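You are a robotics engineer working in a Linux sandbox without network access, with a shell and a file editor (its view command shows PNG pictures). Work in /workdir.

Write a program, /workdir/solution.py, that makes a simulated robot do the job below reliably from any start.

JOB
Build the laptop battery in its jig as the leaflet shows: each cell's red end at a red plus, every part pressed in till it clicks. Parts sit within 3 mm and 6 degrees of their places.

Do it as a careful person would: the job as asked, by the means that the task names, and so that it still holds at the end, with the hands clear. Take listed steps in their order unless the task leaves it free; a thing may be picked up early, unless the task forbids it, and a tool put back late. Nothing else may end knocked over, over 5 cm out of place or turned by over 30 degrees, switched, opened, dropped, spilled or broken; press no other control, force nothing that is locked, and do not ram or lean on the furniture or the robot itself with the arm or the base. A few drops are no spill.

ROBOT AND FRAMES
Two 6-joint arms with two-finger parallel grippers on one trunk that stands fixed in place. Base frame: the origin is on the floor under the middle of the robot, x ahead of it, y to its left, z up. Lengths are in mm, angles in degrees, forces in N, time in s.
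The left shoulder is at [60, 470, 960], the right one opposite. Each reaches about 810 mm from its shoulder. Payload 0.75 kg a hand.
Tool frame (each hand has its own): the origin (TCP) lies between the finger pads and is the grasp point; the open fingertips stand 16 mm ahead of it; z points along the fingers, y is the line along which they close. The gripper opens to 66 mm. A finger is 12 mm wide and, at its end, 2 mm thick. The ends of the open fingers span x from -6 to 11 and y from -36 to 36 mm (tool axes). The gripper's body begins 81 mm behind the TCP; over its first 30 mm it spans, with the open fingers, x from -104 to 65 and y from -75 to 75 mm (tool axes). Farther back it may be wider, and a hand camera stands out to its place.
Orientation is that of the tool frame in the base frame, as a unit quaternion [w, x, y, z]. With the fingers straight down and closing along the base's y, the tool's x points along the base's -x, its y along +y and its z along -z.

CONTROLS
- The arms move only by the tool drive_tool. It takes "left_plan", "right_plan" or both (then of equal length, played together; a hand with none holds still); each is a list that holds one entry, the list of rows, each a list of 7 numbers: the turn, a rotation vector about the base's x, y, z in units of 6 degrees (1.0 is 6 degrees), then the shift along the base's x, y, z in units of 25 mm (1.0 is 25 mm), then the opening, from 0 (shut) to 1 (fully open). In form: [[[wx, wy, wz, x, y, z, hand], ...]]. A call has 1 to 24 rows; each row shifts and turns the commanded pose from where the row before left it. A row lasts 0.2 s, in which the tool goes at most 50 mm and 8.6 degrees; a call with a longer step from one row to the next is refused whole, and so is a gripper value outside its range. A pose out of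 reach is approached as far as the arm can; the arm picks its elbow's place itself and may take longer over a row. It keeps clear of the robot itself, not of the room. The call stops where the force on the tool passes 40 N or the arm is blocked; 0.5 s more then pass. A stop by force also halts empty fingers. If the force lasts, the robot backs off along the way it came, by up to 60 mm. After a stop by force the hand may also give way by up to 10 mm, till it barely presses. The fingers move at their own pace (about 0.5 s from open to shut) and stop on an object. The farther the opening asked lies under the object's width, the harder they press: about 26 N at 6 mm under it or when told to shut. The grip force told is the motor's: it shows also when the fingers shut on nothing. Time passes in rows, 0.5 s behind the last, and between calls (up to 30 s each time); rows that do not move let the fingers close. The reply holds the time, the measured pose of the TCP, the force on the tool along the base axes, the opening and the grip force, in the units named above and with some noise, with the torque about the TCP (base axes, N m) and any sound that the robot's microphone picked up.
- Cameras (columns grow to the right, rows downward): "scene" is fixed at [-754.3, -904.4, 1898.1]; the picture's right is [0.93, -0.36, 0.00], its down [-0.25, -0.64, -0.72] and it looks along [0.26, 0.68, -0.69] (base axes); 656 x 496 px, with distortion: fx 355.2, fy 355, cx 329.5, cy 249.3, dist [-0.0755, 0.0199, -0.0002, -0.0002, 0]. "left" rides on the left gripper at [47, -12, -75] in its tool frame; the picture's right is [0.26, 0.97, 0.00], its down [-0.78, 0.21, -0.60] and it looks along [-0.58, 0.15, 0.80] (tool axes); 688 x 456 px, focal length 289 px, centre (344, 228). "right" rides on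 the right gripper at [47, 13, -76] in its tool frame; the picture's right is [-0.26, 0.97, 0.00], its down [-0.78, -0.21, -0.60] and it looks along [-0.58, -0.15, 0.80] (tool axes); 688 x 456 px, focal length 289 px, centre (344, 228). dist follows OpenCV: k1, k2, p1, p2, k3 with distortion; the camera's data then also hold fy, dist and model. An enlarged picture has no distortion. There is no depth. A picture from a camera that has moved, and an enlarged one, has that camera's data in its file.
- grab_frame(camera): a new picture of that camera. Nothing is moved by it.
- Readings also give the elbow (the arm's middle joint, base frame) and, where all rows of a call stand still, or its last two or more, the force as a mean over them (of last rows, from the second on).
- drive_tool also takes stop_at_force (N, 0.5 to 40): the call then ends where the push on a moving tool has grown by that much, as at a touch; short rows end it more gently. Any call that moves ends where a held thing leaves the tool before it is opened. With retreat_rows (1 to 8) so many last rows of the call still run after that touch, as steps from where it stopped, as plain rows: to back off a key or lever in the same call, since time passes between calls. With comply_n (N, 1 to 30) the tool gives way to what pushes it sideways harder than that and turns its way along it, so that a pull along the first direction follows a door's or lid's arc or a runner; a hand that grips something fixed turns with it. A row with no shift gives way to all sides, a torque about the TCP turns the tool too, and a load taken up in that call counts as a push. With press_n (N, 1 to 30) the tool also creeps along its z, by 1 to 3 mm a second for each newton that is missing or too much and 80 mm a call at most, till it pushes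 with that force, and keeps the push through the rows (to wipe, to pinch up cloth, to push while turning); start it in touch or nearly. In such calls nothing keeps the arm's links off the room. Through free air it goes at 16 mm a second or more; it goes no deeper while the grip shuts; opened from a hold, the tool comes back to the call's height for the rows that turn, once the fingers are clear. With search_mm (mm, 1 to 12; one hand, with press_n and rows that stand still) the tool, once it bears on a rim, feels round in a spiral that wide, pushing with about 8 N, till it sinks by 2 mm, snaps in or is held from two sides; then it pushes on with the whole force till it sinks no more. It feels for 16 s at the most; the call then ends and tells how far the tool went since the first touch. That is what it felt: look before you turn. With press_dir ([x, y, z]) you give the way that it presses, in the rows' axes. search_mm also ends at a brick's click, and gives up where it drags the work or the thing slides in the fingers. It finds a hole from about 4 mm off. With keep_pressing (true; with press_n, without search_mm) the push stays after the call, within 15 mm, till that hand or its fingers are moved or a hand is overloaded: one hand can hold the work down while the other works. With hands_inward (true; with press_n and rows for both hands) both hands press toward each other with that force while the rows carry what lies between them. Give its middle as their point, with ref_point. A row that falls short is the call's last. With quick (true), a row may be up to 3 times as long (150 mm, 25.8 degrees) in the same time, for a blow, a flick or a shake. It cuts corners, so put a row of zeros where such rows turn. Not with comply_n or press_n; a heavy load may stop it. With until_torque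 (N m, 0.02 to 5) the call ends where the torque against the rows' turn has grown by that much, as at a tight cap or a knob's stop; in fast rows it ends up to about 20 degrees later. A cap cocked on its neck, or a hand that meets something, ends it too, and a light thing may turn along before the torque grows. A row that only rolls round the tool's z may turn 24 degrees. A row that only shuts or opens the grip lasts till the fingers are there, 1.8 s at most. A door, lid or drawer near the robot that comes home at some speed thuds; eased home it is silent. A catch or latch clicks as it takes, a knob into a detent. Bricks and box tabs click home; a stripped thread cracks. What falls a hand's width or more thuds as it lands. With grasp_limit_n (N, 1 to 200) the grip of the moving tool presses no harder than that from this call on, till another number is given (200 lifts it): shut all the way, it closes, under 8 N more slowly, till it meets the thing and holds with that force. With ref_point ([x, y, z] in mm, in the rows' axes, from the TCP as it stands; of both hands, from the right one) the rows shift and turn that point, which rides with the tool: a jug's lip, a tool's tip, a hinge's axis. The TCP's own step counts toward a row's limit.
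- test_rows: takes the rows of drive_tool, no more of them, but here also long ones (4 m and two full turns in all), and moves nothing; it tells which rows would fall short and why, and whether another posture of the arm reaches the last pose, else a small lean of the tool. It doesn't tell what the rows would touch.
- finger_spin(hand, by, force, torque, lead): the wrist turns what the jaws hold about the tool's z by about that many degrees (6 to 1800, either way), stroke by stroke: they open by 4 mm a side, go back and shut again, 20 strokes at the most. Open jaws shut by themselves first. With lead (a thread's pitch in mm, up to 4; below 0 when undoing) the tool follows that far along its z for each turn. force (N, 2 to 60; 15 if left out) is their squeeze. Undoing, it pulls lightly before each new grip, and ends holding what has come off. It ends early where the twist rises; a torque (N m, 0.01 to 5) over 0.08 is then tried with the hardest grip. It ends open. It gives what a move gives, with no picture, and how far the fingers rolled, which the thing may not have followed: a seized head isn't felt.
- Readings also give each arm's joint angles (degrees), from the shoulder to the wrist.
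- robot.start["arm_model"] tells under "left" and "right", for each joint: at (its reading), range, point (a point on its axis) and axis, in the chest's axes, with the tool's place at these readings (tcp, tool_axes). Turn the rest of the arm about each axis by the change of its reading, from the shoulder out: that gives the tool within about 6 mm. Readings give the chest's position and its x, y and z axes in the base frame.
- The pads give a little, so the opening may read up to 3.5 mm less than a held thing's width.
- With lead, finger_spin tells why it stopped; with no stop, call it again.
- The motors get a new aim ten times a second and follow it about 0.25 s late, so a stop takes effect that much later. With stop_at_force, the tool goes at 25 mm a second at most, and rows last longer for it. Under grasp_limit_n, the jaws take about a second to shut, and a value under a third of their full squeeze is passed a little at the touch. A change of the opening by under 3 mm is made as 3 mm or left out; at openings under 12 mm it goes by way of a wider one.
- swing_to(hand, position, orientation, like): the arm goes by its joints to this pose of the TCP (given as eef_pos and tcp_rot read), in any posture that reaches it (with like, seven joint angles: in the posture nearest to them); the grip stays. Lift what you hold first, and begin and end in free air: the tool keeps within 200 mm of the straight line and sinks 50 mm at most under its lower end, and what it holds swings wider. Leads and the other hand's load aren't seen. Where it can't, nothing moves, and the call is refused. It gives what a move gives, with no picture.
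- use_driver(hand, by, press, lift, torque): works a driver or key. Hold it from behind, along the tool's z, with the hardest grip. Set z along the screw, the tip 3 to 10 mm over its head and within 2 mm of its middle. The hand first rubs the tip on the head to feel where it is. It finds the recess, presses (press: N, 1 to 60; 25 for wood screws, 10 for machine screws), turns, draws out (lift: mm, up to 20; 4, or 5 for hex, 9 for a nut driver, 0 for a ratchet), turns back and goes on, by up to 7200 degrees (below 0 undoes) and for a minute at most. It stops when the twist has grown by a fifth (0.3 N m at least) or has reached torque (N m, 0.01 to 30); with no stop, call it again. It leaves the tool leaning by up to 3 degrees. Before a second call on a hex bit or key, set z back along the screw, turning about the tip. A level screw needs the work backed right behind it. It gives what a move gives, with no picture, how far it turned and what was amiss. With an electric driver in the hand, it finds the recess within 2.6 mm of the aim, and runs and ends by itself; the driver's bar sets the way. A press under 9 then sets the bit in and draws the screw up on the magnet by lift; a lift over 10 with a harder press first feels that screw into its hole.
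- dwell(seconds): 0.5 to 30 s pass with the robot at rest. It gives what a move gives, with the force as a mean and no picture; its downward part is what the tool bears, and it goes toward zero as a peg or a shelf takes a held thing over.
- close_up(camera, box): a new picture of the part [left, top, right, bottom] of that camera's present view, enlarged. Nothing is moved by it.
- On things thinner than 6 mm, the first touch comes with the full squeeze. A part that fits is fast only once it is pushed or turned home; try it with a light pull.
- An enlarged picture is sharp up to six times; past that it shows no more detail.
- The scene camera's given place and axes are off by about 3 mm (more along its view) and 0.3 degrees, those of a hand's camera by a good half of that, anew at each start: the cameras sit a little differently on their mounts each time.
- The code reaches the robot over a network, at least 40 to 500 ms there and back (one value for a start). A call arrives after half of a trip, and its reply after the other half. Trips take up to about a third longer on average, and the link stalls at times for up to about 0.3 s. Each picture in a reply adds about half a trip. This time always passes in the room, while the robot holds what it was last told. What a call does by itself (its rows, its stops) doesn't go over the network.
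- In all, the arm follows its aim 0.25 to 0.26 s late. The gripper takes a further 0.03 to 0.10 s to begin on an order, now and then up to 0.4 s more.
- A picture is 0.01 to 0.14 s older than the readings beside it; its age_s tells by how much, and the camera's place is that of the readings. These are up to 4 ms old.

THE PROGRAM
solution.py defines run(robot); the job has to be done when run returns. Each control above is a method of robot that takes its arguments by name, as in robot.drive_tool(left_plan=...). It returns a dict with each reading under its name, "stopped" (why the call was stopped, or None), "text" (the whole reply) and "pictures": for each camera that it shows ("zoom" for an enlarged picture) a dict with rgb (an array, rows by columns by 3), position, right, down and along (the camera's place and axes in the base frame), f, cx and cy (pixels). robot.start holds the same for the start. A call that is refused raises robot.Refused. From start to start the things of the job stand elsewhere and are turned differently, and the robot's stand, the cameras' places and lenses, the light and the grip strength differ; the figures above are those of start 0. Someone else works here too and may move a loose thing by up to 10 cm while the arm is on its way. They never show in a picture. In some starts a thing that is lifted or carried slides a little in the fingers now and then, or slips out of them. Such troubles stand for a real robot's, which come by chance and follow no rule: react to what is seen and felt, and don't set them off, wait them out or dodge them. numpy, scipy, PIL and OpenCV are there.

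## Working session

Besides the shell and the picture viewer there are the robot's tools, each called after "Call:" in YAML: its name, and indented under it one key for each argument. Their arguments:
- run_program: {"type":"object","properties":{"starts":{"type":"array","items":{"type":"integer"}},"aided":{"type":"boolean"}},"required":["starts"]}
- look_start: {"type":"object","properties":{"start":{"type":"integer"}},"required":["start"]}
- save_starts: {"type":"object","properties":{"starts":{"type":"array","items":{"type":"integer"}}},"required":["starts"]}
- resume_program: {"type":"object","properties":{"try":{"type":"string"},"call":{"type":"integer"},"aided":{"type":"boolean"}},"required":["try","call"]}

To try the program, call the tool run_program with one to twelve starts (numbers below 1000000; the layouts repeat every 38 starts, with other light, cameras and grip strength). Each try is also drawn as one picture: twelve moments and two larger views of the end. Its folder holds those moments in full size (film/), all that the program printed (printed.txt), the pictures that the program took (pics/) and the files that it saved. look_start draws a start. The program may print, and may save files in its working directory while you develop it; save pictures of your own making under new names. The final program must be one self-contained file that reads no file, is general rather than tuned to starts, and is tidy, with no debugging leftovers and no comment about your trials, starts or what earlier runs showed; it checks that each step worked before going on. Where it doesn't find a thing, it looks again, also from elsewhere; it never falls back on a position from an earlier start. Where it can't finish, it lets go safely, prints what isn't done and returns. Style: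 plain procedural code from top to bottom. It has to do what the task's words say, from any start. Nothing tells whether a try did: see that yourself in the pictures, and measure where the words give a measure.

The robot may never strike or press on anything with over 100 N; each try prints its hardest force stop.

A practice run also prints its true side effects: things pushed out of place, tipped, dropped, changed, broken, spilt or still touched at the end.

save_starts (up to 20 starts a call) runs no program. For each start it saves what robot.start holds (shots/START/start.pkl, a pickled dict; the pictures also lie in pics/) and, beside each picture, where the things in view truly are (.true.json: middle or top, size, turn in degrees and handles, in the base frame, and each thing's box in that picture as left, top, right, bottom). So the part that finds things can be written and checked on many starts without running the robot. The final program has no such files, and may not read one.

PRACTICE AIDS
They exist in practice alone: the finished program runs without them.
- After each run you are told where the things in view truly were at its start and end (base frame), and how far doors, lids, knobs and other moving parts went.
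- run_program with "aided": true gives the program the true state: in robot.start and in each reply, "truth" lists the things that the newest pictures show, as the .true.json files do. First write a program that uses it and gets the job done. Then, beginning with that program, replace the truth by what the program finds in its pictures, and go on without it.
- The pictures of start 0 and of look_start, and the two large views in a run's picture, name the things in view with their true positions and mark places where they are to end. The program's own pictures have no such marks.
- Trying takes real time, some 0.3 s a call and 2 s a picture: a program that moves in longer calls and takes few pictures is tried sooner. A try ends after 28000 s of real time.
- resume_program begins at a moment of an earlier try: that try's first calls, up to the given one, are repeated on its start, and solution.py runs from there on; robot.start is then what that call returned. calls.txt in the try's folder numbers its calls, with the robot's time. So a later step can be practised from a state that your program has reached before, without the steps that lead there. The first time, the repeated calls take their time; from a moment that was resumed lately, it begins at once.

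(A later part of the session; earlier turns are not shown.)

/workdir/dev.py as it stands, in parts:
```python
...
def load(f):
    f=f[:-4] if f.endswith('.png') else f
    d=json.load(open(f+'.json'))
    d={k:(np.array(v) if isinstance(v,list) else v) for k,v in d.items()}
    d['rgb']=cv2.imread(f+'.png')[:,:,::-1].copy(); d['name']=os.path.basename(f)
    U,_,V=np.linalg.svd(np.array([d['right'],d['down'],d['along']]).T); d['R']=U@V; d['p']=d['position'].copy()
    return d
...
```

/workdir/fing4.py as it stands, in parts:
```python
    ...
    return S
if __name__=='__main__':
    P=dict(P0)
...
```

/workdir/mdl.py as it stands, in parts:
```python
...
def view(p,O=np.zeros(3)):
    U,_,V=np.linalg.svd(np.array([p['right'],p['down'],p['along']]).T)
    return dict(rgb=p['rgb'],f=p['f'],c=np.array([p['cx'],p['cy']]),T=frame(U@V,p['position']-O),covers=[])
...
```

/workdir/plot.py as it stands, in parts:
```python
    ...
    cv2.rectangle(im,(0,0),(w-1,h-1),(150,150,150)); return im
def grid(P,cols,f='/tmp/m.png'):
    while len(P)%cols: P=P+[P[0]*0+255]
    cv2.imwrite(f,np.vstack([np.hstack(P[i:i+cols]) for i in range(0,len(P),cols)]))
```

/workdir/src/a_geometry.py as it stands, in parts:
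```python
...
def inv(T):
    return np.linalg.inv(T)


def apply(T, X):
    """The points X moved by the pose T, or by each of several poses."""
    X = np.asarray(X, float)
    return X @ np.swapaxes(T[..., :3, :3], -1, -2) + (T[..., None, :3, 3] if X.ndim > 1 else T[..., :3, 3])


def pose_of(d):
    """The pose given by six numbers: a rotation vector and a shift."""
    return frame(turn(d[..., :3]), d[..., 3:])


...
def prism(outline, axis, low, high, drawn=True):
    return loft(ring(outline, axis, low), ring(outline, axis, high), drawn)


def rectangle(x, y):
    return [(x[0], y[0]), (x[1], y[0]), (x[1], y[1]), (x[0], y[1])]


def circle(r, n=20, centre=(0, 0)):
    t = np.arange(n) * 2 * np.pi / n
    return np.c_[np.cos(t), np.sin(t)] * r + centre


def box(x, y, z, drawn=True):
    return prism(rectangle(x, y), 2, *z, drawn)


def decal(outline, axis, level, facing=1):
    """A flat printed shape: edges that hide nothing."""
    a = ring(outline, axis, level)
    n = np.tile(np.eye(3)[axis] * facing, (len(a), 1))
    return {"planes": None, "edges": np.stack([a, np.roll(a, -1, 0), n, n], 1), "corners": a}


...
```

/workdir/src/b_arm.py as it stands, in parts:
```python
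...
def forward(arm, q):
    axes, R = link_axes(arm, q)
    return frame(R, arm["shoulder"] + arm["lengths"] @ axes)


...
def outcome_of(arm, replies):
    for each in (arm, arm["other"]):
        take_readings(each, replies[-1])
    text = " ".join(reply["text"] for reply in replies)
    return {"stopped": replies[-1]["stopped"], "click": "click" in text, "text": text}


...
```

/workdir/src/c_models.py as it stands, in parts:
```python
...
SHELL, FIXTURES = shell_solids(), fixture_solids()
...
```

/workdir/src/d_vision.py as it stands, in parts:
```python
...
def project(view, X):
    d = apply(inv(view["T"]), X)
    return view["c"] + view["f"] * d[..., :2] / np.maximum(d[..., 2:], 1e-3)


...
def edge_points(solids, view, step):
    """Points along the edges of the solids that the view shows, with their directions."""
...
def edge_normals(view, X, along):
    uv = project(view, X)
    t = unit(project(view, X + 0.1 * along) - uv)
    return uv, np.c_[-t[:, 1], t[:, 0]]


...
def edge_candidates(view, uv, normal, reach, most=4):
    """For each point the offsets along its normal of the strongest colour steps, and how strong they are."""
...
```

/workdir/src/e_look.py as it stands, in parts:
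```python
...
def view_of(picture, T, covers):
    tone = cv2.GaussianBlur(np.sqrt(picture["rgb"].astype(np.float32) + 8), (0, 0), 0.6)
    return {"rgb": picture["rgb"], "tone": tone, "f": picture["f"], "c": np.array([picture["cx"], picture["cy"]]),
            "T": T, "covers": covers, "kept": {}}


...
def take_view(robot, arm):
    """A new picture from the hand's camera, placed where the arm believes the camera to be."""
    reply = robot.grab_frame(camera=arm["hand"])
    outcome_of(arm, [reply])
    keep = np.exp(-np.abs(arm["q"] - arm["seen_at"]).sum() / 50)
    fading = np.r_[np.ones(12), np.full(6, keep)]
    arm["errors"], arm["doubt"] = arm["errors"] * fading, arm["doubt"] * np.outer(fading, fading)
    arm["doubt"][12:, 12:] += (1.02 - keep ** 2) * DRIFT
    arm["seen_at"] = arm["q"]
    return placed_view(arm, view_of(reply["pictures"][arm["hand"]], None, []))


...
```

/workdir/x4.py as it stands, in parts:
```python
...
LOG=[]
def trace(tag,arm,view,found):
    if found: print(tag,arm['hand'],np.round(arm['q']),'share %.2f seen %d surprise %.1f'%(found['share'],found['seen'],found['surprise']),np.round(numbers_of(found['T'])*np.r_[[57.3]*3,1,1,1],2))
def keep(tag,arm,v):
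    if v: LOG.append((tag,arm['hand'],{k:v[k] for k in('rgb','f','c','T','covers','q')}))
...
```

Call:
run_program:
  starts: [0,6,8,15]
  aided: true

```text
start 0: the program crashed; ended at 26 s after 7 calls; force stops 0; side effects: none; picture: runs/015_start0/film.png
truly, at the start (base frame, mm): controller board middle [382.0, -237.0, 750.0], turned -52.0 degrees; battery connector middle [366.0, -97.0, 753.0], turned 149.0 degrees; contact plate middle [428.0, -103.0, 757.0], turned -90.0 degrees; contact plate middle [428.0, -153.0, 757.0], turned -90.0 degrees; battery cell middle [470.0, 493.0, 749.0], turned 149.0 degrees; battery cell middle [468.0, 342.0, 757.0], turned 90.0 degrees; battery cell middle [521.0, 438.0, 749.0], turned 3.0 degrees; battery cell middle [366.0, 264.0, 757.0], turned 84.0 degrees; battery cell middle [468.0, 252.0, 757.0], turned -90.0 degrees; battery cell middle [573.0, 235.0, 757.0], turned 22.0 degrees; battery lid middle [596.0, -113.0, 755.0], turned -95.0 degrees; battery shell middle [477.0, 72.0, 758.0], turned -90.0 degrees; battery parts board middle [513.0, 72.0, 748.0], turned -90.0 degrees
truly, at the end (base frame, mm): controller board middle [382.0, -237.0, 750.0], turned -52.0 degrees; battery connector middle [366.0, -97.0, 753.0], turned 149.0 degrees; contact plate middle [428.0, -103.0, 757.0], turned -90.0 degrees; contact plate middle [428.0, -153.0, 757.0], turned -90.0 degrees; battery cell middle [470.0, 493.0, 749.0], turned 149.0 degrees; battery cell middle [468.0, 342.0, 757.0], turned 90.0 degrees; battery cell middle [521.0, 438.0, 749.0], turned 3.0 degrees; battery cell middle [366.0, 264.0, 757.0], turned 84.0 degrees; battery cell middle [468.0, 252.0, 757.0], turned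 -90.0 degrees; battery cell middle [573.0, 235.0, 757.0], turned 22.0 degrees; battery lid middle [596.0, -113.0, 755.0], turned -95.0 degrees; battery shell middle [477.0, 72.0, 758.0], turned -90.0 degrees; battery parts board middle [513.0, 72.0, 748.0], turned -90.0 degrees
True [ -0.54  -0.42   1.26  50.64 -11.89 -77.85]
True [ -0.45  -0.58   1.76  47.54  14.3  -76.8 ]
Traceback (most recent call last):
  File "solution.py", line 804, in run
    for v in get_bearings(robot,arm): keep('cal',arm,v)
             ~~~~~~~~~~~~^^^^^^^^^^^
  File "solution.py", line 773, in get_bearings
    if find_jig(arm, take_view(robot, arm)):
                     ~~~~~~~~~^^^^^^^^^^^^
  File "solution.py", line 656, in take_view
    outcome_of(arm, [reply])
    ~~~~~~~~~~^^^^^^^^^^^^^^
  File "solution.py", line 280, in outcome_of
    take_readings(each, replies[-1])
    ~~~~~~~~~~~~~^^^^^^^^^^^^^^^^^^^
  File "solution.py", line 248, in take_readings
    q = np.delete(np.array(reply[hand + "_joint angles"]), 2) * arm["signs"]
                           ~~~~~^^^^^^^^^^^^^^^^^^^^^^^^
KeyError: 'right_joint angles'

start 6: the program crashed; ended at 28 s after 8 calls; force stops 0; side effects: none; picture: runs/015_start6/film.png
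truly, at the start (base frame, mm): controller board middle [562.0, -351.0, 750.0], turned 141.0 degrees; battery connector middle [295.0, -147.0, 748.0], turned -102.0 degrees; contact plate middle [378.0, -303.0, 757.0], turned -90.0 degrees; contact plate middle [378.0, -353.0, 757.0], turned -90.0 degrees; battery cell middle [368.0, 142.0, 757.0], turned -90.0 degrees; battery cell middle [418.0, 142.0, 757.0], turned 90.0 degrees; battery cell middle [479.0, 234.0, 749.0], turned -166.0 degrees; battery cell middle [285.0, 61.0, 749.0], turned 89.0 degrees; battery cell middle [418.0, 52.0, 757.0], turned -90.0 degrees; battery cell middle [509.0, 47.0, 757.0], turned -81.0 degrees; battery lid middle [625.0, -82.0, 753.0], turned -93.0 degrees; battery shell middle [427.0, -128.0, 758.0], turned -90.0 degrees; battery parts board middle [463.0, -128.0, 748.0], turned -90.0 degrees
truly, at the end (base frame, mm): controller board middle [562.0, -351.0, 750.0], turned 141.0 degrees; contact plate middle [378.0, -303.0, 757.0], turned -90.0 degrees; contact plate middle [378.0, -353.0, 757.0], turned -90.0 degrees; battery cell middle [368.0, 142.0, 757.0], turned -90.0 degrees; battery cell middle [418.0, 142.0, 757.0], turned 90.0 degrees; battery cell middle [479.0, 234.0, 749.0], turned -166.0 degrees; battery cell middle [285.0, 61.0, 749.0], turned 89.0 degrees; battery cell middle [418.0, 52.0, 757.0], turned -90.0 degrees; battery cell middle [509.0, 47.0, 757.0], turned -81.0 degrees; battery lid middle [625.0, -82.0, 753.0], turned -93.0 degrees; battery shell middle [427.0, -128.0, 758.0], turned -90.0 degrees; battery parts board middle [463.0, -128.0, 748.0], turned -90.0 degrees; battery leaflet middle [780.0, -169.0, 873.0], turned -90.0 degrees
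True [ -0.54  -0.42   1.26  47.88 -10.59 -76.28]
True [ -0.45  -0.58   1.76  49.12  13.19 -76.25]
Traceback (most recent call last):
  File "solution.py", line 804, in run
    for v in get_bearings(robot,arm): keep('cal',arm,v)
             ~~~~~~~~~~~~^^^^^^^^^^^
  File "solution.py", line 773, in get_bearings
    if find_jig(arm, take_view(robot, arm)):
                     ~~~~~~~~~^^^^^^^^^^^^
  File "solution.py", line 656, in take_view
    outcome_of(arm, [reply])
    ~~~~~~~~~~^^^^^^^^^^^^^^
  File "solution.py", line 280, in outcome_of
    take_readings(each, replies[-1])
    ~~~~~~~~~~~~~^^^^^^^^^^^^^^^^^^^
  File "solution.py", line 248, in take_readings
    q = np.delete(np.array(reply[hand + "_joint angles"]), 2) * arm["signs"]
                           ~~~~~^^^^^^^^^^^^^^^^^^^^^^^^
KeyError: 'right_joint angles'

start 8: the program crashed; ended at 27 s after 8 calls; force stops 0; side effects: none; picture: runs/015_start8/film.png
truly, at the start (base frame, mm): controller board middle [310.0, -113.0, 749.0], turned -84.0 degrees; battery connector middle [348.0, 61.0, 753.0], turned 117.0 degrees; contact plate middle [378.0, -153.0, 757.0], turned -90.0 degrees; contact plate middle [378.0, -203.0, 757.0], turned -90.0 degrees; battery cell middle [366.0, 385.0, 749.0], turned -124.0 degrees; battery cell middle [424.0, 336.0, 758.0], turned 71.0 degrees; battery cell middle [541.0, 299.0, 757.0], turned -100.0 degrees; battery cell middle [321.0, 196.0, 757.0], turned 56.0 degrees; battery cell middle [418.0, 202.0, 757.0], turned -90.0 degrees; battery cell middle [496.0, 190.0, 757.0], turned 147.0 degrees; battery lid middle [581.0, -85.0, 755.0], turned 89.0 degrees; battery shell middle [427.0, 22.0, 758.0], turned -90.0 degrees; battery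 parts board middle [463.0, 22.0, 748.0], turned -90.0 degrees
truly, at the end (base frame, mm): controller board middle [310.0, -113.0, 749.0], turned -84.0 degrees; battery connector middle [348.0, 61.0, 753.0], turned 117.0 degrees; contact plate middle [378.0, -153.0, 757.0], turned -90.0 degrees; contact plate middle [378.0, -203.0, 757.0], turned -90.0 degrees; battery cell middle [366.0, 385.0, 749.0], turned -124.0 degrees; battery cell middle [424.0, 336.0, 758.0], turned 71.0 degrees; battery cell middle [541.0, 299.0, 757.0], turned -100.0 degrees; battery cell middle [321.0, 196.0, 757.0], turned 56.0 degrees; battery cell middle [418.0, 202.0, 757.0], turned -90.0 degrees; battery cell middle [496.0, 190.0, 757.0], turned 147.0 degrees; battery lid middle [581.0, -85.0, 755.0], turned 89.0 degrees; battery shell middle [427.0, 22.0, 758.0], turned -90.0 degrees; battery parts board middle [463.0, 22.0, 748.0], turned -90.0 degrees; battery leaflet middle [772.0, -2.0, 873.0], turned -97.0 degrees
True [ -0.54  -0.42   1.26  44.36 -12.64 -73.65]
True [ -0.45  -0.58   1.76  45.27  10.04 -74.92]
Traceback (most recent call last):
  File "solution.py", line 804, in run
    for v in get_bearings(robot,arm): keep('cal',arm,v)
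             ~~~~~~~~~~~~^^^^^^^^^^^
  File "solution.py", line 773, in get_bearings
    if find_jig(arm, take_view(robot, arm)):
                     ~~~~~~~~~^^^^^^^^^^^^
  File "solution.py", line 656, in take_view
    outcome_of(arm, [reply])
    ~~~~~~~~~~^^^^^^^^^^^^^^
  File "solution.py", line 280, in outcome_of
    take_readings(each, replies[-1])
    ~~~~~~~~~~~~~^^^^^^^^^^^^^^^^^^^
  File "solution.py", line 248, in take_readings
    q = np.delete(np.array(reply[hand + "_joint angles"]), 2) * arm["signs"]
                           ~~~~~^^^^^^^^^^^^^^^^^^^^^^^^
KeyError: 'right_joint angles'

start 15: the program crashed; ended at 27 s after 8 calls; force stops 0; side effects: none; picture: runs/015_start15/film.png
truly, at the start (base frame, mm): controller board middle [540.0, -314.0, 750.0], turned 4.0 degrees; battery connector middle [308.0, -285.0, 752.0], turned -63.0 degrees; contact plate middle [378.0, -203.0, 757.0], turned -90.0 degrees; contact plate middle [378.0, -253.0, 757.0], turned -90.0 degrees; battery cell middle [335.0, 289.0, 757.0], turned 71.0 degrees; battery cell middle [376.0, 332.0, 749.0], turned 57.0 degrees; battery cell middle [487.0, 311.0, 754.0], turned 50.0 degrees; battery cell middle [368.0, 152.0, 757.0], turned 90.0 degrees; battery cell middle [418.0, 152.0, 757.0], turned -90.0 degrees; battery cell middle [511.0, 154.0, 757.0], turned -108.0 degrees; battery lid middle [529.0, -131.0, 755.0], turned 91.0 degrees; battery shell middle [427.0, -28.0, 758.0], turned -90.0 degrees; battery parts board middle [463.0, -28.0, 748.0], turned -90.0 degrees
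truly, at the end (base frame, mm): controller board middle [540.0, -314.0, 750.0], turned 4.0 degrees; battery connector middle [308.0, -285.0, 752.0], turned -63.0 degrees; contact plate middle [378.0, -203.0, 757.0], turned -90.0 degrees; contact plate middle [378.0, -253.0, 757.0], turned -90.0 degrees; battery cell middle [335.0, 289.0, 757.0], turned 71.0 degrees; battery cell middle [376.0, 332.0, 749.0], turned 57.0 degrees; battery cell middle [487.0, 311.0, 754.0], turned 50.0 degrees; battery cell middle [368.0, 152.0, 757.0], turned 90.0 degrees; battery cell middle [418.0, 152.0, 757.0], turned -90.0 degrees; battery cell middle [511.0, 154.0, 757.0], turned -108.0 degrees; battery lid middle [529.0, -131.0, 755.0], turned 91.0 degrees; battery shell middle [427.0, -28.0, 758.0], turned -90.0 degrees; battery parts board middle [463.0, -28.0, 748.0], turned -90.0 degrees; battery leaflet middle [780.0, 4.0, 873.0], turned -100.0 degrees
True [ -0.54  -0.42   1.26  48.89 -13.19 -75.83]
True [ -0.45  -0.58   1.76  45.8   12.57 -75.21]
Traceback (most recent call last):
  File "solution.py", line 804, in run
    for v in get_bearings(robot,arm): keep('cal',arm,v)
             ~~~~~~~~~~~~^^^^^^^^^^^
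  File "solution.py", line 773, in get_bearings
    if find_jig(arm, take_view(robot, arm)):
                     ~~~~~~~~~^^^^^^^^^^^^
  File "solution.py", line 656, in take_view
    outcome_of(arm, [reply])
    ~~~~~~~~~~^^^^^^^^^^^^^^
  File "solution.py", line 280, in outcome_of
    take_readings(each, replies[-1])
    ~~~~~~~~~~~~~^^^^^^^^^^^^^^^^^^^
  File "solution.py", line 248, in take_readings
    q = np.delete(np.array(reply[hand + "_joint angles"]), 2) * arm["signs"]
                           ~~~~~^^^^^^^^^^^^^^^^^^^^^^^^
KeyError: 'right_joint angles'
```

```bash
cd /workdir && python - <<'E'
s=open('src/e_look.py').read()
s=s.replace('''    reply = robot.grab_frame(camera=arm["hand"])
    outcome_of(arm, [reply])
''','''    picture = robot.grab_frame(camera=arm["hand"])["pictures"][arm["hand"]]
    trace("picture", arm, picture, None)
''').replace('view_of(reply["pictures"][arm["hand"]], None, [])','view_of(picture, None, [])')
open('src/e_look.py','w').write(s)
s=open('x4.py').read()
s=s.replace('''def trace(tag,arm,view,found):
''','''def trace(tag,arm,view,found):
    if tag=='picture': print('   given mount',np.round(apply(inv(forward(arm,arm['q'])),view['position']),2),end=' ')
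''')
open('x4.py','w').write(s)
E
./build.sh src/a_geometry.py src/b_arm.py src/c_models.py src/d_vision.py src/e_look.py x4.py
```

```text
(no output)
```

Call:
run_program:
  starts: [8]
  aided: true

```text
start 8: the program ran to its end; ended at 300 s after 120 calls; force stops 0; side effects: none; picture: runs/016_start8/film.png
truly, at the start (base frame, mm): controller board middle [310.0, -113.0, 749.0], turned -84.0 degrees; battery connector middle [348.0, 61.0, 753.0], turned 117.0 degrees; contact plate middle [378.0, -153.0, 757.0], turned -90.0 degrees; contact plate middle [378.0, -203.0, 757.0], turned -90.0 degrees; battery cell middle [366.0, 385.0, 749.0], turned -124.0 degrees; battery cell middle [424.0, 336.0, 758.0], turned 71.0 degrees; battery cell middle [541.0, 299.0, 757.0], turned -100.0 degrees; battery cell middle [321.0, 196.0, 757.0], turned 56.0 degrees; battery cell middle [418.0, 202.0, 757.0], turned -90.0 degrees; battery cell middle [496.0, 190.0, 757.0], turned 147.0 degrees; battery lid middle [581.0, -85.0, 755.0], turned 89.0 degrees; battery shell middle [427.0, 22.0, 758.0], turned -90.0 degrees; battery parts board middle [463.0, 22.0, 748.0], turned -90.0 degrees
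truly, at the end (base frame, mm): controller board middle [310.0, -113.0, 749.0], turned -84.0 degrees; battery connector middle [348.0, 61.0, 753.0], turned 117.0 degrees; contact plate middle [378.0, -153.0, 757.0], turned -90.0 degrees; contact plate middle [378.0, -203.0, 757.0], turned -90.0 degrees; battery cell middle [366.0, 385.0, 749.0], turned -124.0 degrees; battery cell middle [424.0, 336.0, 758.0], turned 71.0 degrees; battery cell middle [541.0, 299.0, 757.0], turned -100.0 degrees; battery cell middle [321.0, 196.0, 757.0], turned 56.0 degrees; battery cell middle [418.0, 202.0, 757.0], turned -90.0 degrees; battery cell middle [496.0, 190.0, 757.0], turned 147.0 degrees; battery lid middle [581.0, -85.0, 755.0], turned 89.0 degrees
-18.] share 0.78 seen 89 surprise 3.4 [ 0.04  0.13  0.09 -0.69  0.26 -0.15]
   given mount [ 47.61 -11.37 -75.52] look left [-54.  43.  70.   2.  68. -12.] share 0.79 seen 1780 surprise 12.5 [ 0.04 -0.08  0.18  1.31  0.04  0.5 ]
   given mount [ 47.51 -11.3  -75.61] look left [-34.  45.  81. -36.  69. -54.] share 0.55 seen 1240 surprise 23.8 [ 0.04 -0.05 -0.22  1.15 -1.39  0.14]
   given mount [ 47.57 -11.33 -75.45] look left [ -48.   50.   60.  -11.   84. -122.] share 0.74 seen 865 surprise 26.2 [-0.19 -0.11  0.02  1.23 -1.41  0.37]
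   given mount [ 47.67 -11.15 -75.78] look left [-11.  41.  86.  -3.  90. -27.] share 0.78 seen 95 surprise 1.8 [-0.07  0.01  0.03  0.25 -0.55  0.64]
   given mount [ 47.79 -11.65 -75.55] look left [  3.  33. 101. -21.  77.  16.] share 0.81 seen 373 surprise 10.9 [-0.25  0.18  0.02 -0.49  0.64  1.34]
   given mount [ 47.75 -11.26 -75.83] look left [-10.  29.  97. -14.  67.  -0.] share 0.72 seen 357 surprise 1.9 [-0.06  0.05 -0.02 -0.06 -0.42  0.09]
   given mount [ 47.61 -11.47 -75.37] look left [-31.  27. 100.  20.  64. -38.] share 0.63 seen 207 surprise 1.7 [-0.03  0.07  0.   -0.44 -0.17  0.05]
   given mount [ 47.76 -11.43 -75.45] look left [-27.  38.  78.  22.  61. -34.] share 0.92 seen 38 surprise 0.4 [ 0.02  0.03  0.01 -0.12  0.13 -0.07]
   given mount [ 47.76 -11.42 -75.6 ] look left [-10.  36.  83. -18.  60. -99.] share 0.71 seen 226 surprise 2.3 [-0.09  0.03  0.05  0.46 -0.64  0.55]
   given mount [ 47.59 -11.29 -75.87] look left [-34.  21. 111. -20.  55. -97.] share 0.61 seen 219 surprise 9.0 [-0.15 -0.04 -0.09  0.06 -1.2   0.31]
   given mount [ 47.59 -11.66 -75.43] look left [-36.  13. 125. -23.  36. -14.] share 0.86 seen 662 surprise 2.7 [-0.08  0.04  0.05 -0.25 -0.17  0.29]
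   given mount [ 47.77 -11.42 -75.57] look left [-27.  24. 106. -21.  45. -28.] share 0.73 seen 622 surprise 0.9 [-0.05  0.02 -0.05 -0.09 -0.2   0.19]
   given mount [ 47.65 -11.3  -75.45] look left [ -27.   33.   90.  -16.   66. -116.] share 0.71 seen 433 surprise 5.8 [-0.06 -0.08  0.04  0.55 -0.72  0.27]
   given mount [ 47.56 -11.3  -75.59] look left [ -25.   35.   86.  -18.   54. -111.] share 0.79 seen 734 surprise 7.4 [-0.03 -0.    0.08  0.89 -0.43  0.29]
   given mount [ 47.61 -11.47 -75.79] look left [ -39.   30.   95.   19.   43. -107.] share 0.63 seen 322 surprise 5.2 [-0.08  0.01  0.02  0.39 -0.58 -0.12]
errors [-0.    0.    0.05 17.   -5.71  0.87] [-1.67  0.39 -0.6  -2.04 -0.97 -1.11] [0.41 0.16 0.09 0.04 0.07 0.05] cpu 4.145015042
```

```bash
cd /workdir; cut -c36- runs/016_start8/printed.txt | head -48; cat > lib.py <<'E'
"""development helpers: loads the sources and adds drawing"""
import glob,pickle,sys,time,json,os
for _f in sorted(glob.glob('/workdir/src/*.py')): exec(compile(open(_f).read(),_f,'exec'))
np.set_printoptions(suppress=True,precision=2,linewidth=200)
def trace(*a): pass
def full(v): return {**v,**view_of({'rgb':v['rgb'],'f':v['f'],'cx':v['c'][0],'cy':v['c'][1]},v['T'],v['covers'])}
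def overlay(v,S,step=3,scale=1,col=(255,255,0),im=None):
    if im is None: im=cv2.resize(v['rgb'],None,fx=scale,fy=scale,interpolation=cv2.INTER_CUBIC)
    if S:
        X=edge_points(S,v,step)[0]
        for u in (project(v,X)+.5)*scale-.5: im[int(round(u[1])),int(round(u[0]))]=col
    return im
def crop(v,P,r,scale=3,size=None):
    u=np.round(project(v,np.asarray(P,float))).astype(int); rx,ry=(r,r) if np.isscalar(r) else r
    im=cv2.copyMakeBorder(v['rgb'],400,400,400,400,cv2.BORDER_CONSTANT); u=u.clip(-100,(788,556))
    return im[400+u[1]-ry:400+u[1]+ry,400+u[0]-rx:400+u[0]+rx]
def zoomed(v,P,r,scale,*layers):
    u=np.round(project(v,np.asarray(P,float))).astype(int).clip(0,(688,456)); rx,ry=(r,r) if np.isscalar(r) else r
    im=overlay(v,[],scale=scale)
    for S,col in zip(layers,((255,255,0),(255,0,255),(0,255,255))): overlay(v,S,2,scale,col,im)
    im=cv2.copyMakeBorder(im,*[400*scale]*4,cv2.BORDER_CONSTANT); u=(u+400)*scale
    return im[u[1]-ry*scale:u[1]+ry*scale,u[0]-rx*scale:u[0]+rx*scale].copy()
def label(im,t):
    im=np.ascontiguousarray(im); cv2.putText(im,str(t),(3,14),cv2.FONT_HERSHEY_SIMPLEX,.45,(0,0,0),3); cv2.putText(im,str(t),(3,14),cv2.FONT_HERSHEY_SIMPLEX,.45,(255,255,0),1); return im
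def sheet(ims,cols,f='/tmp/m.png',scale=1):
    if scale!=1: ims=[cv2.resize(i,None,fx=scale,fy=scale,interpolation=cv2.INTER_AREA) for i in ims]
    h=max(i.shape[0] for i in ims);w=max(i.shape[1] for i in ims)
    out=np.zeros((h*((len(ims)+cols-1)//cols),w*cols,3),np.uint8)
    for k,i in enumerate(ims): out[k//cols*h:k//cols*h+i.shape[0],k%cols*w:k%cols*w+i.shape[1]]=i
    cv2.imwrite(f,out[:,:,::-1])
E
python - <<'E'
from lib import *
O,truth,LOG=pickle.load(open('runs/016_start8/log.pkl','rb'))
sheet([label(overlay(v,SHELL+FIXTURES),t) for t,h,v in LOG if t in('cal','survey')],5,scale=.5)
E
```

```text
12.64 -73.65]
10.04 -74.92]
1] jig right [48. 28. 69. 11. 72. 65.] share 0.89 seen 1315 surprise 1.3 [ 0.96 -2.93  2.23  1.91 30.92  2.63]
3] look right [49. 36. 71. 13. 59. 81.] share 0.86 seen 1338 surprise 0.9 [-0.11 -0.02 -0.14  1.81 -0.98 -0.2 ]
2] look right [ 60.  49.  55.  -7.  56. 100.] share 0.77 seen 1487 surprise 2.3 [ 0.2   0.16  0.17 -1.62  0.36 -0.76]
4] look right [ 41.  46.  62.  18.  72. 153.] share 0.81 seen 1021 surprise 3.7 [-0.22 -0.03 -0.04  1.87  0.46  0.64]
7] look right [49. 40. 71. 13. 54. 40.] share 0.76 seen 1747 surprise 12.6 [ 0.    0.17 -0.01 -1.32 -0.82  0.02]
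 -36.96   2.01] [ 2.17  0.6  -0.8   0.21  2.12  1.87] [0.71 0.38 0.35 0.12 0.25 0.23] cpu 1.672469374
4] look right [ 45.  37.  54.  12. 100.  24.] share 0.86 seen 973 surprise 0.9 [ 0.09  0.03  0.02 -0.57  0.39  0.14]
7] look right [27. 14. 91.  7. 89.  4.] share 0.76 seen 287 surprise 3.7 [ 0.06  0.12  0.04 -1.7   0.19  0.38]
 ] look right [23. 12. 93. -1. 73.  1.] share 0.87 seen 591 surprise 4.1 [-0.09  0.1   0.04 -1.19 -0.78 -0.41]
2] look right [30. 17. 89. 16. 64.  1.] share 0.86 seen 1337 surprise 1.0 [ 0.05  0.02 -0.   -0.14 -0.18  0.05]
3] look right [29. 25. 77.  5. 58.  5.] share 0.71 seen 94 surprise 2.5 [-0.06  0.11  0.06 -0.77 -0.48 -0.21]
7] look right [ 43.  34.  69.   2.  38. 138.] share 0.80 seen 936 surprise 5.8 [ 0.01 -0.14 -0.17  1.14  0.55 -0.36]
1] look right [47. 36. 83. 12. 71. 60.] share 0.64 seen 573 surprise 2.1 [ 0.07  0.02  0.02 -0.16  0.67  0.32]
3] look right [ 67.  31.  92. -19.  63.  73.] share 0.72 seen 708 surprise 1.8 [ 0.02 -0.02  0.1  -0.38  0.66  0.35]
3] look right [ 44.  26. 101.  21.  53. -31.] share 0.73 seen 1871 surprise 8.6 [ 0.01  0.05  0.    0.62  0.36 -0.83]
5] look right [ 47.  34.  88.  -1.  56. -35.] share 0.77 seen 2148 surprise 10.2 [ 0.07  0.06  0.05 -0.02 -0.81  0.12]
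3] look right [ 66.  44.  83. -36.  69. -39.] share 0.68 seen 559 surprise 8.6 [ 0.   -0.1   0.04  0.68 -0.14  0.91]
1] look right [  53.   40.   81.  -12.   72. -145.] share 0.71 seen 445 surprise 11.2 [ 0.02 -0.12 -0.01  1.03  0.6   0.31]
1] look right [  52.   34.   92.  -13.   67. -105.] share 0.69 seen 486 surprise 5.8 [ 0.05 -0.03 -0.11  0.8   0.42 -0.08]
5] look right [ 36.  36.  87.  10.  70. -91.] share 0.70 seen 1132 surprise 1.7 [-0.07  0.05 -0.03  0.05  0.08 -0.54]
7] look right [ 41.  26. 103.  -1.  49. -21.] share 0.74 seen 1770 surprise 12.6 [ 0.03  0.1   0.04 -1.21 -0.39  0.56]
1] look right [  50.   39.   77.  -41.   43. -109.] share 0.77 seen 1023 surprise 1.9 [-0.03  0.1   0.11 -0.31 -0.24  0.14]
1] look right [  35.   45.   58.    3.   57. -149.] share 0.72 seen 1140 surprise 12.0 [-0.17 -0.17 -0.02  1.15 -0.55 -1.23]
8] look right [ 21.  47.  64.  39.  59. -39.] share 0.67 seen 319 surprise 1.3 [-0.05  0.05  0.07 -0.54 -0.32 -0.11]
 -35.95   4.05] [ 2.08  0.62 -0.47  0.39  1.88  2.38] [0.49 0.19 0.11 0.04 0.06 0.05] cpu 3.985187367
1] jig left [-51.  32.  64. -10.  73. -48.] share 0.85 seen 1420 surprise 1.2 [ 2.36 -1.59 -2.32  2.14 32.26 -1.83]
 ] look left [-43.  34.  74. -13.  62. -56.] share 0.87 seen 1270 surprise 1.9 [-0.1   0.29  0.04  0.04  0.12  0.47]
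5] look left [-41.  31.  88. -15.  51.  51.] share 0.81 seen 1751 surprise 5.9 [ 0.04  0.03  0.07  1.01  1.35 -0.17]
8] look left [ -58.   44.   66.    7.   53. -118.] share 0.54 seen 1943 surprise 18.3 [ 0.31  0.03 -0.42  1.47 -0.4   0.67]
2] look left [ -46.   39.   73.  -13.   57. -137.] share 0.81 seen 1504 surprise 22.8 [-0.04 -0.11  0.17  1.66 -1.25  0.25]
96 -4.94] [-1.02  0.31 -1.64 -2.14  0.36 -0.37] [0.71 0.42 0.47 0.13 0.24 0.27] cpu 1.7062963230000001
6] look left [-41.  31.  64.  -9.  99. -19.] share 0.84 seen 971 surprise 15.1 [-0.17  0.31  0.01 -3.16 -0.08  0.61]
3] look left [-21.  13.  92.  -3.  93.   2.] share 0.81 seen 312 surprise 7.8 [-0.09  0.24  0.04 -2.02 -0.54 -0.06]
8] look left [-17.  11.  93.   2.  77.   5.] share 0.86 seen 632 surprise 2.0 [ 0.04  0.04  0.1   0.32  0.16 -0.56]
7] look left [-24.  16.  92. -16.  68.   4.] share 0.84 seen 1380 surprise 4.4 [-0.11  0.15 -0.01 -0.99 -0.35  0.37]
1] look left [-24.  24.  80.  -5.  61.   1.] share 0.75 seen 92 surprise 2.5 [ 0.06  0.11  0.01 -0.57  0.48 -0.17]
3] look left [-41.  47.  40.   0.  77. -18.] share 0.78 seen 89 surprise 3.4 [ 0.04  0.13  0.09 -0.69  0.26 -0.15]
2] look left [-54.  43.  70.   2.  68. -12.] share 0.79 seen 1780 surprise 12.5 [ 0.04 -0.08  0.18  1.31  0.04  0.5 ]
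1] look left [-34.  45.  81. -36.  69. -54.] share 0.55 seen 1240 surprise 23.8 [ 0.04 -0.05 -0.22  1.15 -1.39  0.14]
5] look left [ -48.   50.   60.  -11.   84. -122.] share 0.74 seen 865 surprise 26.2 [-0.19 -0.11  0.02  1.23 -1.41  0.37]
8] look left [-11.  41.  86.  -3.  90. -27.] share 0.78 seen 95 surprise 1.8 [-0.07  0.01  0.03  0.25 -0.55  0.64]
5] look left [  3.  33. 101. -21.  77.  16.] share 0.81 seen 373 surprise 10.9 [-0.25  0.18  0.02 -0.49  0.64  1.34]
3] look left [-10.  29.  97. -14.  67.  -0.] share 0.72 seen 357 surprise 1.9 [-0.06  0.05 -0.02 -0.06 -0.42  0.09]
7] look left [-31.  27. 100.  20.  64. -38.] share 0.63 seen 207 surprise 1.7 [-0.03  0.07  0.   -0.44 -0.17  0.05]
5] look left [-27.  38.  78.  22.  61. -34.] share 0.92 seen 38 surprise 0.4 [ 0.02  0.03  0.01 -0.12  0.13 -0.07]
 ] look left [-10.  36.  83. -18.  60. -99.] share 0.71 seen 226 surprise 2.3 [-0.09  0.03  0.05  0.46 -0.64  0.55]
```

View /tmp/m.png

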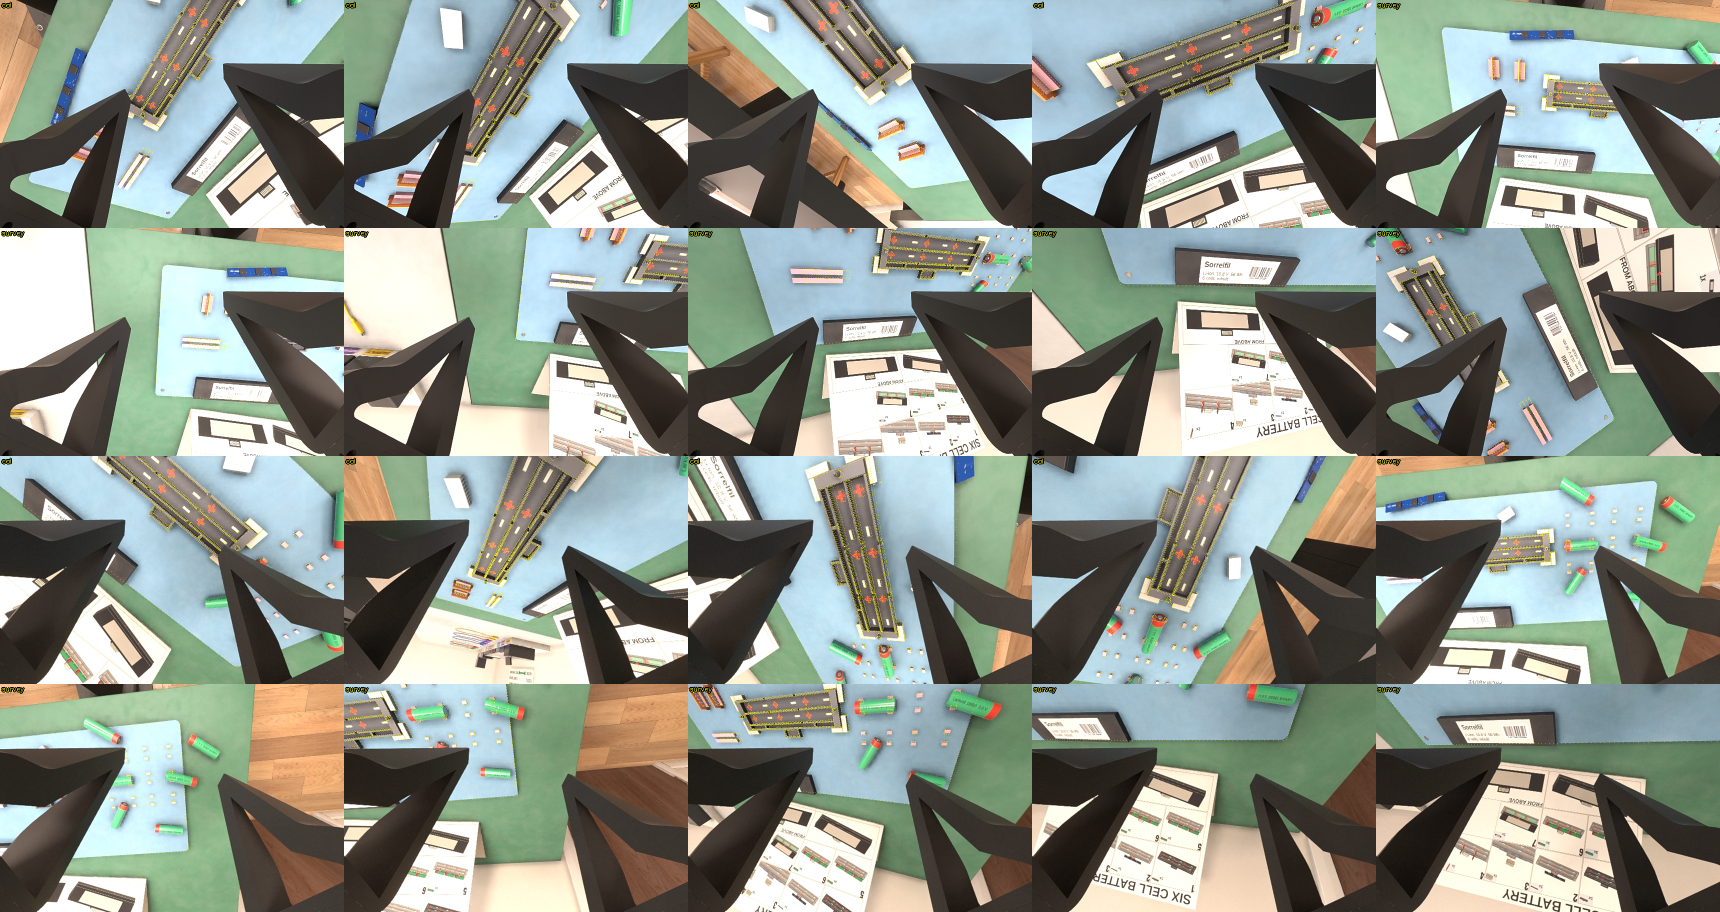

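```bash
cd /workdir && cat > ba3.py <<'E'
from lib import *
def edge_pts(solids,view,step):
    e=np.vstack([s['edges'] for s in solids]); X,al=edge_points(solids,view,step)
    if not len(X): return X,al,None,None
    sp=e[:,1]-e[:,0]; L2=(sp**2).sum(1)+1e-9
    t=(((X[:,None]-e[:,0])*sp).sum(2)/L2).clip(0,1); d=np.linalg.norm(e[:,0]+t[...,None]*sp-X[:,None],axis=2)
    wh=d.argmin(1); return X,al,wh,t[np.arange(len(X)),wh]
def bundle(model,P,views,free,scheds,camprior=(.15,.7),prior=1.,group=lambda i,v:i):
    """views are in the model's frame; views of one group share one nudge"""
    G_=[group(i,v) for i,v in enumerate(views)]; gs=sorted(set(G_)); D={g:np.zeros(6) for g in gs}; T0=[v['T'].copy() for v in views]
    for reach,sig in scheds:
        S=model(P); E=np.vstack([s['edges'] for s in S]); dE=[]
        for k in free:
            Q=dict(P);Q[k]+=.01; dE.append((np.vstack([s['edges'] for s in model(Q)])-E)[:,:2]/.01)
        dE=np.array(dE).reshape(len(free),len(E),2,3); n=len(free)+6*len(gs); A=np.zeros((n,n)); b=np.zeros(n); tot=[]
        for g,v in zip(G_,views):
            X,al,wh,pa=edge_pts(S,v,4)
            if not len(X): continue
            uv,nr=edge_normals(v,X,al); off,st=edge_candidates(v,uv,nr,reach,6)
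            w=st*np.exp(-off**2/2/sig**2); w=w/(w.sum(1,keepdims=True)+.1); r=(w*off).sum(1); w=w.sum(1); tot.append(w.mean())
            G=np.stack([((project(v,X+.01*e)-uv)*nr).sum(1)/.01 for e in np.eye(3)],1)
            J=np.c_[((dE[:,wh,0]*(1-pa)[:,None]+dE[:,wh,1]*pa[:,None])*G).sum(2).T,np.cross(X,G),G]
            ix=np.r_[:len(free),len(free)+6*gs.index(g)+np.arange(6)]
            A[np.ix_(ix,ix)]+=.2*(J.T*w)@J; b[ix]+=.2*J.T@r
        pr=np.r_[np.radians([camprior[0]]*3),[camprior[1]]*3]**-2
        A+=np.diag(np.r_[[prior]*len(free),np.tile(pr,len(gs))]); b[len(free):]-=np.concatenate([pr*D[g] for g in gs])
        d=np.linalg.solve(A,b)
        for k,x in zip(free,d): P[k]+=x
        for g,x in zip(gs,d[len(free):].reshape(-1,6)): D[g]=D[g]+x
        for g,v,T in zip(G_,views,T0): v['T']=inv(pose_of(D[g]))@T
    return P,np.round(tot,2)
def show(P): print({k:round(float(x),2) for k,x in P.items()})
Q0=dict(c0=5.9,c1=11.3,d0=20,d1=28,ch=3,X1=0,Y0=180,Y1=270,px0=-55,px1=-25,py0=-175,py1=-225,pg=2.5,pw=8.5,ph=8,hx=45,hy0=-262,hy1=-190,hg=3,hw=10,hh=6,bx0=-105,bx1=195,by=320,
  j0=10,j1=37,j2=118.5,j3=127,j4=29.6,j5=95,j6=117.5,jh=8,
  W=28,L=117,H=12,zf=3,Yi=104.8,xa=-15.5,xb=6.5,pp=71,yp=22,ym=22,a=5.9,b=1.6,ma=5.9,mb=1.6,x1=-25,x2=-6,x3=-3,x4=16,x5=19,x6=25,c=1,cz=1,g=2.4,gy=35.5,ys=60.4,ys1=64,zs=11,Xp=46,Xq=42.8,Xq0=31,Yq=15.9,Yp=19,zq=9,zq0=8,zw=12,rp=2.7,yq=111,zp=17)
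def model(P):
    p=type('o',(),P)
    S=[box((p.bx0,p.bx1),(-p.by,p.by),(-8,0))]
    for s in (-1,1):
        S+=[box((p.px0,p.px1),(y+s*p.pg,y+s*p.pw),(0,p.ph)) for y in (p.py0,p.py1)]
        S.append(box((p.hx+s*p.hg,p.hx+s*p.hw),(p.hy0,p.hy1),(0,p.hh)))
        for t in (-1,1):
            S+=[box((t*p.j0,t*p.j1),(s*p.j2,s*p.j3),(0,p.jh)),box((t*p.j4,t*p.j1),(s*p.j5,s*p.j6),(0,p.jh))]
            S+=[box((p.X1+x+s*p.c0,p.X1+x+s*p.c1),(y+t*p.d0,y+t*p.d1),(0,p.ch)) for x in (-50,0,50) for y in (p.Y0,p.Y1)]
    S+=[box((-p.W,p.W),(-p.L,p.L),(-1,p.zf),False),box((p.W,p.Xq0),(-p.Yq,p.Yq),(0,p.zq0)),prism([(p.W,0),(p.x6,0),(p.x6,p.H-p.cz),(p.x6+p.c,p.H),(p.W,p.H)],1,-p.Yi,p.Yi),
        prism([(p.Xp,0),(p.Xq,0),(p.Xq,p.zq-p.cz),(p.Xq+p.c,p.zq),(p.Xp,p.zq)],1,-p.Yq,p.Yq)]
    a,b=p.a,p.b; plus=np.array([(a,b),(b,b),(b,a),(-b,a),(-b,b),(-a,b),(-a,-b),(-b,-b),(-b,-a),(b,-a),(b,-b),(a,-b)])
    for x in(p.xa,p.xb):
        for y in(-p.pp,0,p.pp): S+=[decal(plus+(x,y-p.yp),2,p.zf),decal(rectangle((x-p.mb,x+p.mb),(y+p.ym-p.ma,y+p.ym+p.ma)),2,p.zf)]
    for y in((-p.Yi,-p.gy-p.g),(-p.gy+p.g,p.gy-p.g),(p.gy+p.g,p.Yi)):
        S.append(prism([(-p.W,0),(p.x1,0),(p.x1,p.H-p.cz),(p.x1-p.c,p.H),(-p.W,p.H)],1,*y))
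        S+=[prism([(u,p.zf),(w,p.zf),(w,p.zw-p.cz),(w-p.c,p.zw),(u+p.c,p.zw),(u,p.zw-p.cz)],1,*y) for u,w in((p.x2,p.x3),(p.x4,p.x5))]
    for s in(-1,1):
        S+=[box((-p.W,p.W),(s*p.Yi,s*p.L),(0,p.H)),box((p.x5,p.x6),(s*p.ys,s*p.ys1),(p.zf,p.zs)),prism([(s*p.Yp,0),(s*p.Yq,0),(s*p.Yq,p.zq-p.cz),(s*(p.Yq+p.c),p.zq),(s*p.Yp,p.zq)],0,p.W,p.Xp),prism(circle(p.rp,16,(0,s*p.yq)),2,p.H,p.zp)]
    return S
if __name__=='__main__':
    O,truth,LOG=pickle.load(open('runs/016_start8/log.pkl','rb')); V=[full(v) for t,h,v in LOG]; P=dict(Q0); K=list(Q0); i=K.index('W')
    P,t=bundle(model,P,V,K[:i-8],[(9,4)]*5+[(6,2.5)]*3)
    P,t=bundle(model,P,V,[k for k in K if k not in('c','cz')],[(5,2)]*5+[(4,1.2)]*8); show(P); print(t)
    pickle.dump((P,[v['T'] for v in V]),open('ba3.pkl','wb'))
    sheet([overlay(V[i],model(P),scale=2) for i in (3,16)],1)
E
time python ba3.py
```

```text
{'c0': 7.17, 'c1': 11.91, 'd0': 20.18, 'd1': 27.94, 'ch': 2.77, 'X1': -0.12, 'Y0': 180.43, 'Y1': 270.67, 'px0': -56.24, 'px1': -23.93, 'py0': -175.57, 'py1': -225.75, 'pg': 1.16, 'pw': 10.46, 'ph': 5.28, 'hx': 45.0, 'hy0': -267.96, 'hy1': -183.51, 'hg': 2.81, 'hw': 10.99, 'hh': 5.64, 'bx0': -105.21, 'bx1': 194.63, 'by': 320.45, 'j0': 9.9, 'j1': 37.15, 'j2': 118.78, 'j3': 127.5, 'j4': 29.64, 'j5': 95.27, 'j6': 118.74, 'jh': 7.87, 'W': 28.23, 'L': 117.53, 'H': 11.53, 'zf': 2.94, 'Yi': 104.59, 'xa': -15.59, 'xb': 6.47, 'pp': 71.21, 'yp': 21.98, 'ym': 22.17, 'a': 6.06, 'b': 1.76, 'ma': 6.05, 'mb': 1.72, 'x1': -25.13, 'x2': -5.89, 'x3': -3.23, 'x4': 16.11, 'x5': 19.27, 'x6': 24.74, 'c': 1.0, 'cz': 1.0, 'g': 2.46, 'gy': 35.58, 'ys': 60.52, 'ys1': 64.22, 'zs': 11.0, 'Xp': 44.08, 'Xq': 43.83, 'Xq0': 29.29, 'Yq': 17.22, 'Yp': 17.96, 'zq': 6.32, 'zq0': 9.86, 'zw': 11.64, 'rp': 2.8, 'yq': 112.34, 'zp': 15.23}
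[0.88 0.86 0.86 0.86 0.88 0.87 0.89 0.88 0.83 0.87 0.85 0.83 0.86 0.87 0.84 0.84 0.85 0.86 0.87 0.84 0.86 0.8  0.87 0.86 0.86 0.86 0.86 0.83 0.86 0.87 0.83 0.83 0.85 0.85 0.83 0.82 0.85 0.82 0.78
 0.88 0.85 0.79 0.85 0.85 0.82 0.84 0.82]
real	1m48.183s
user	2m34.554s
sys	0m7.958s
```

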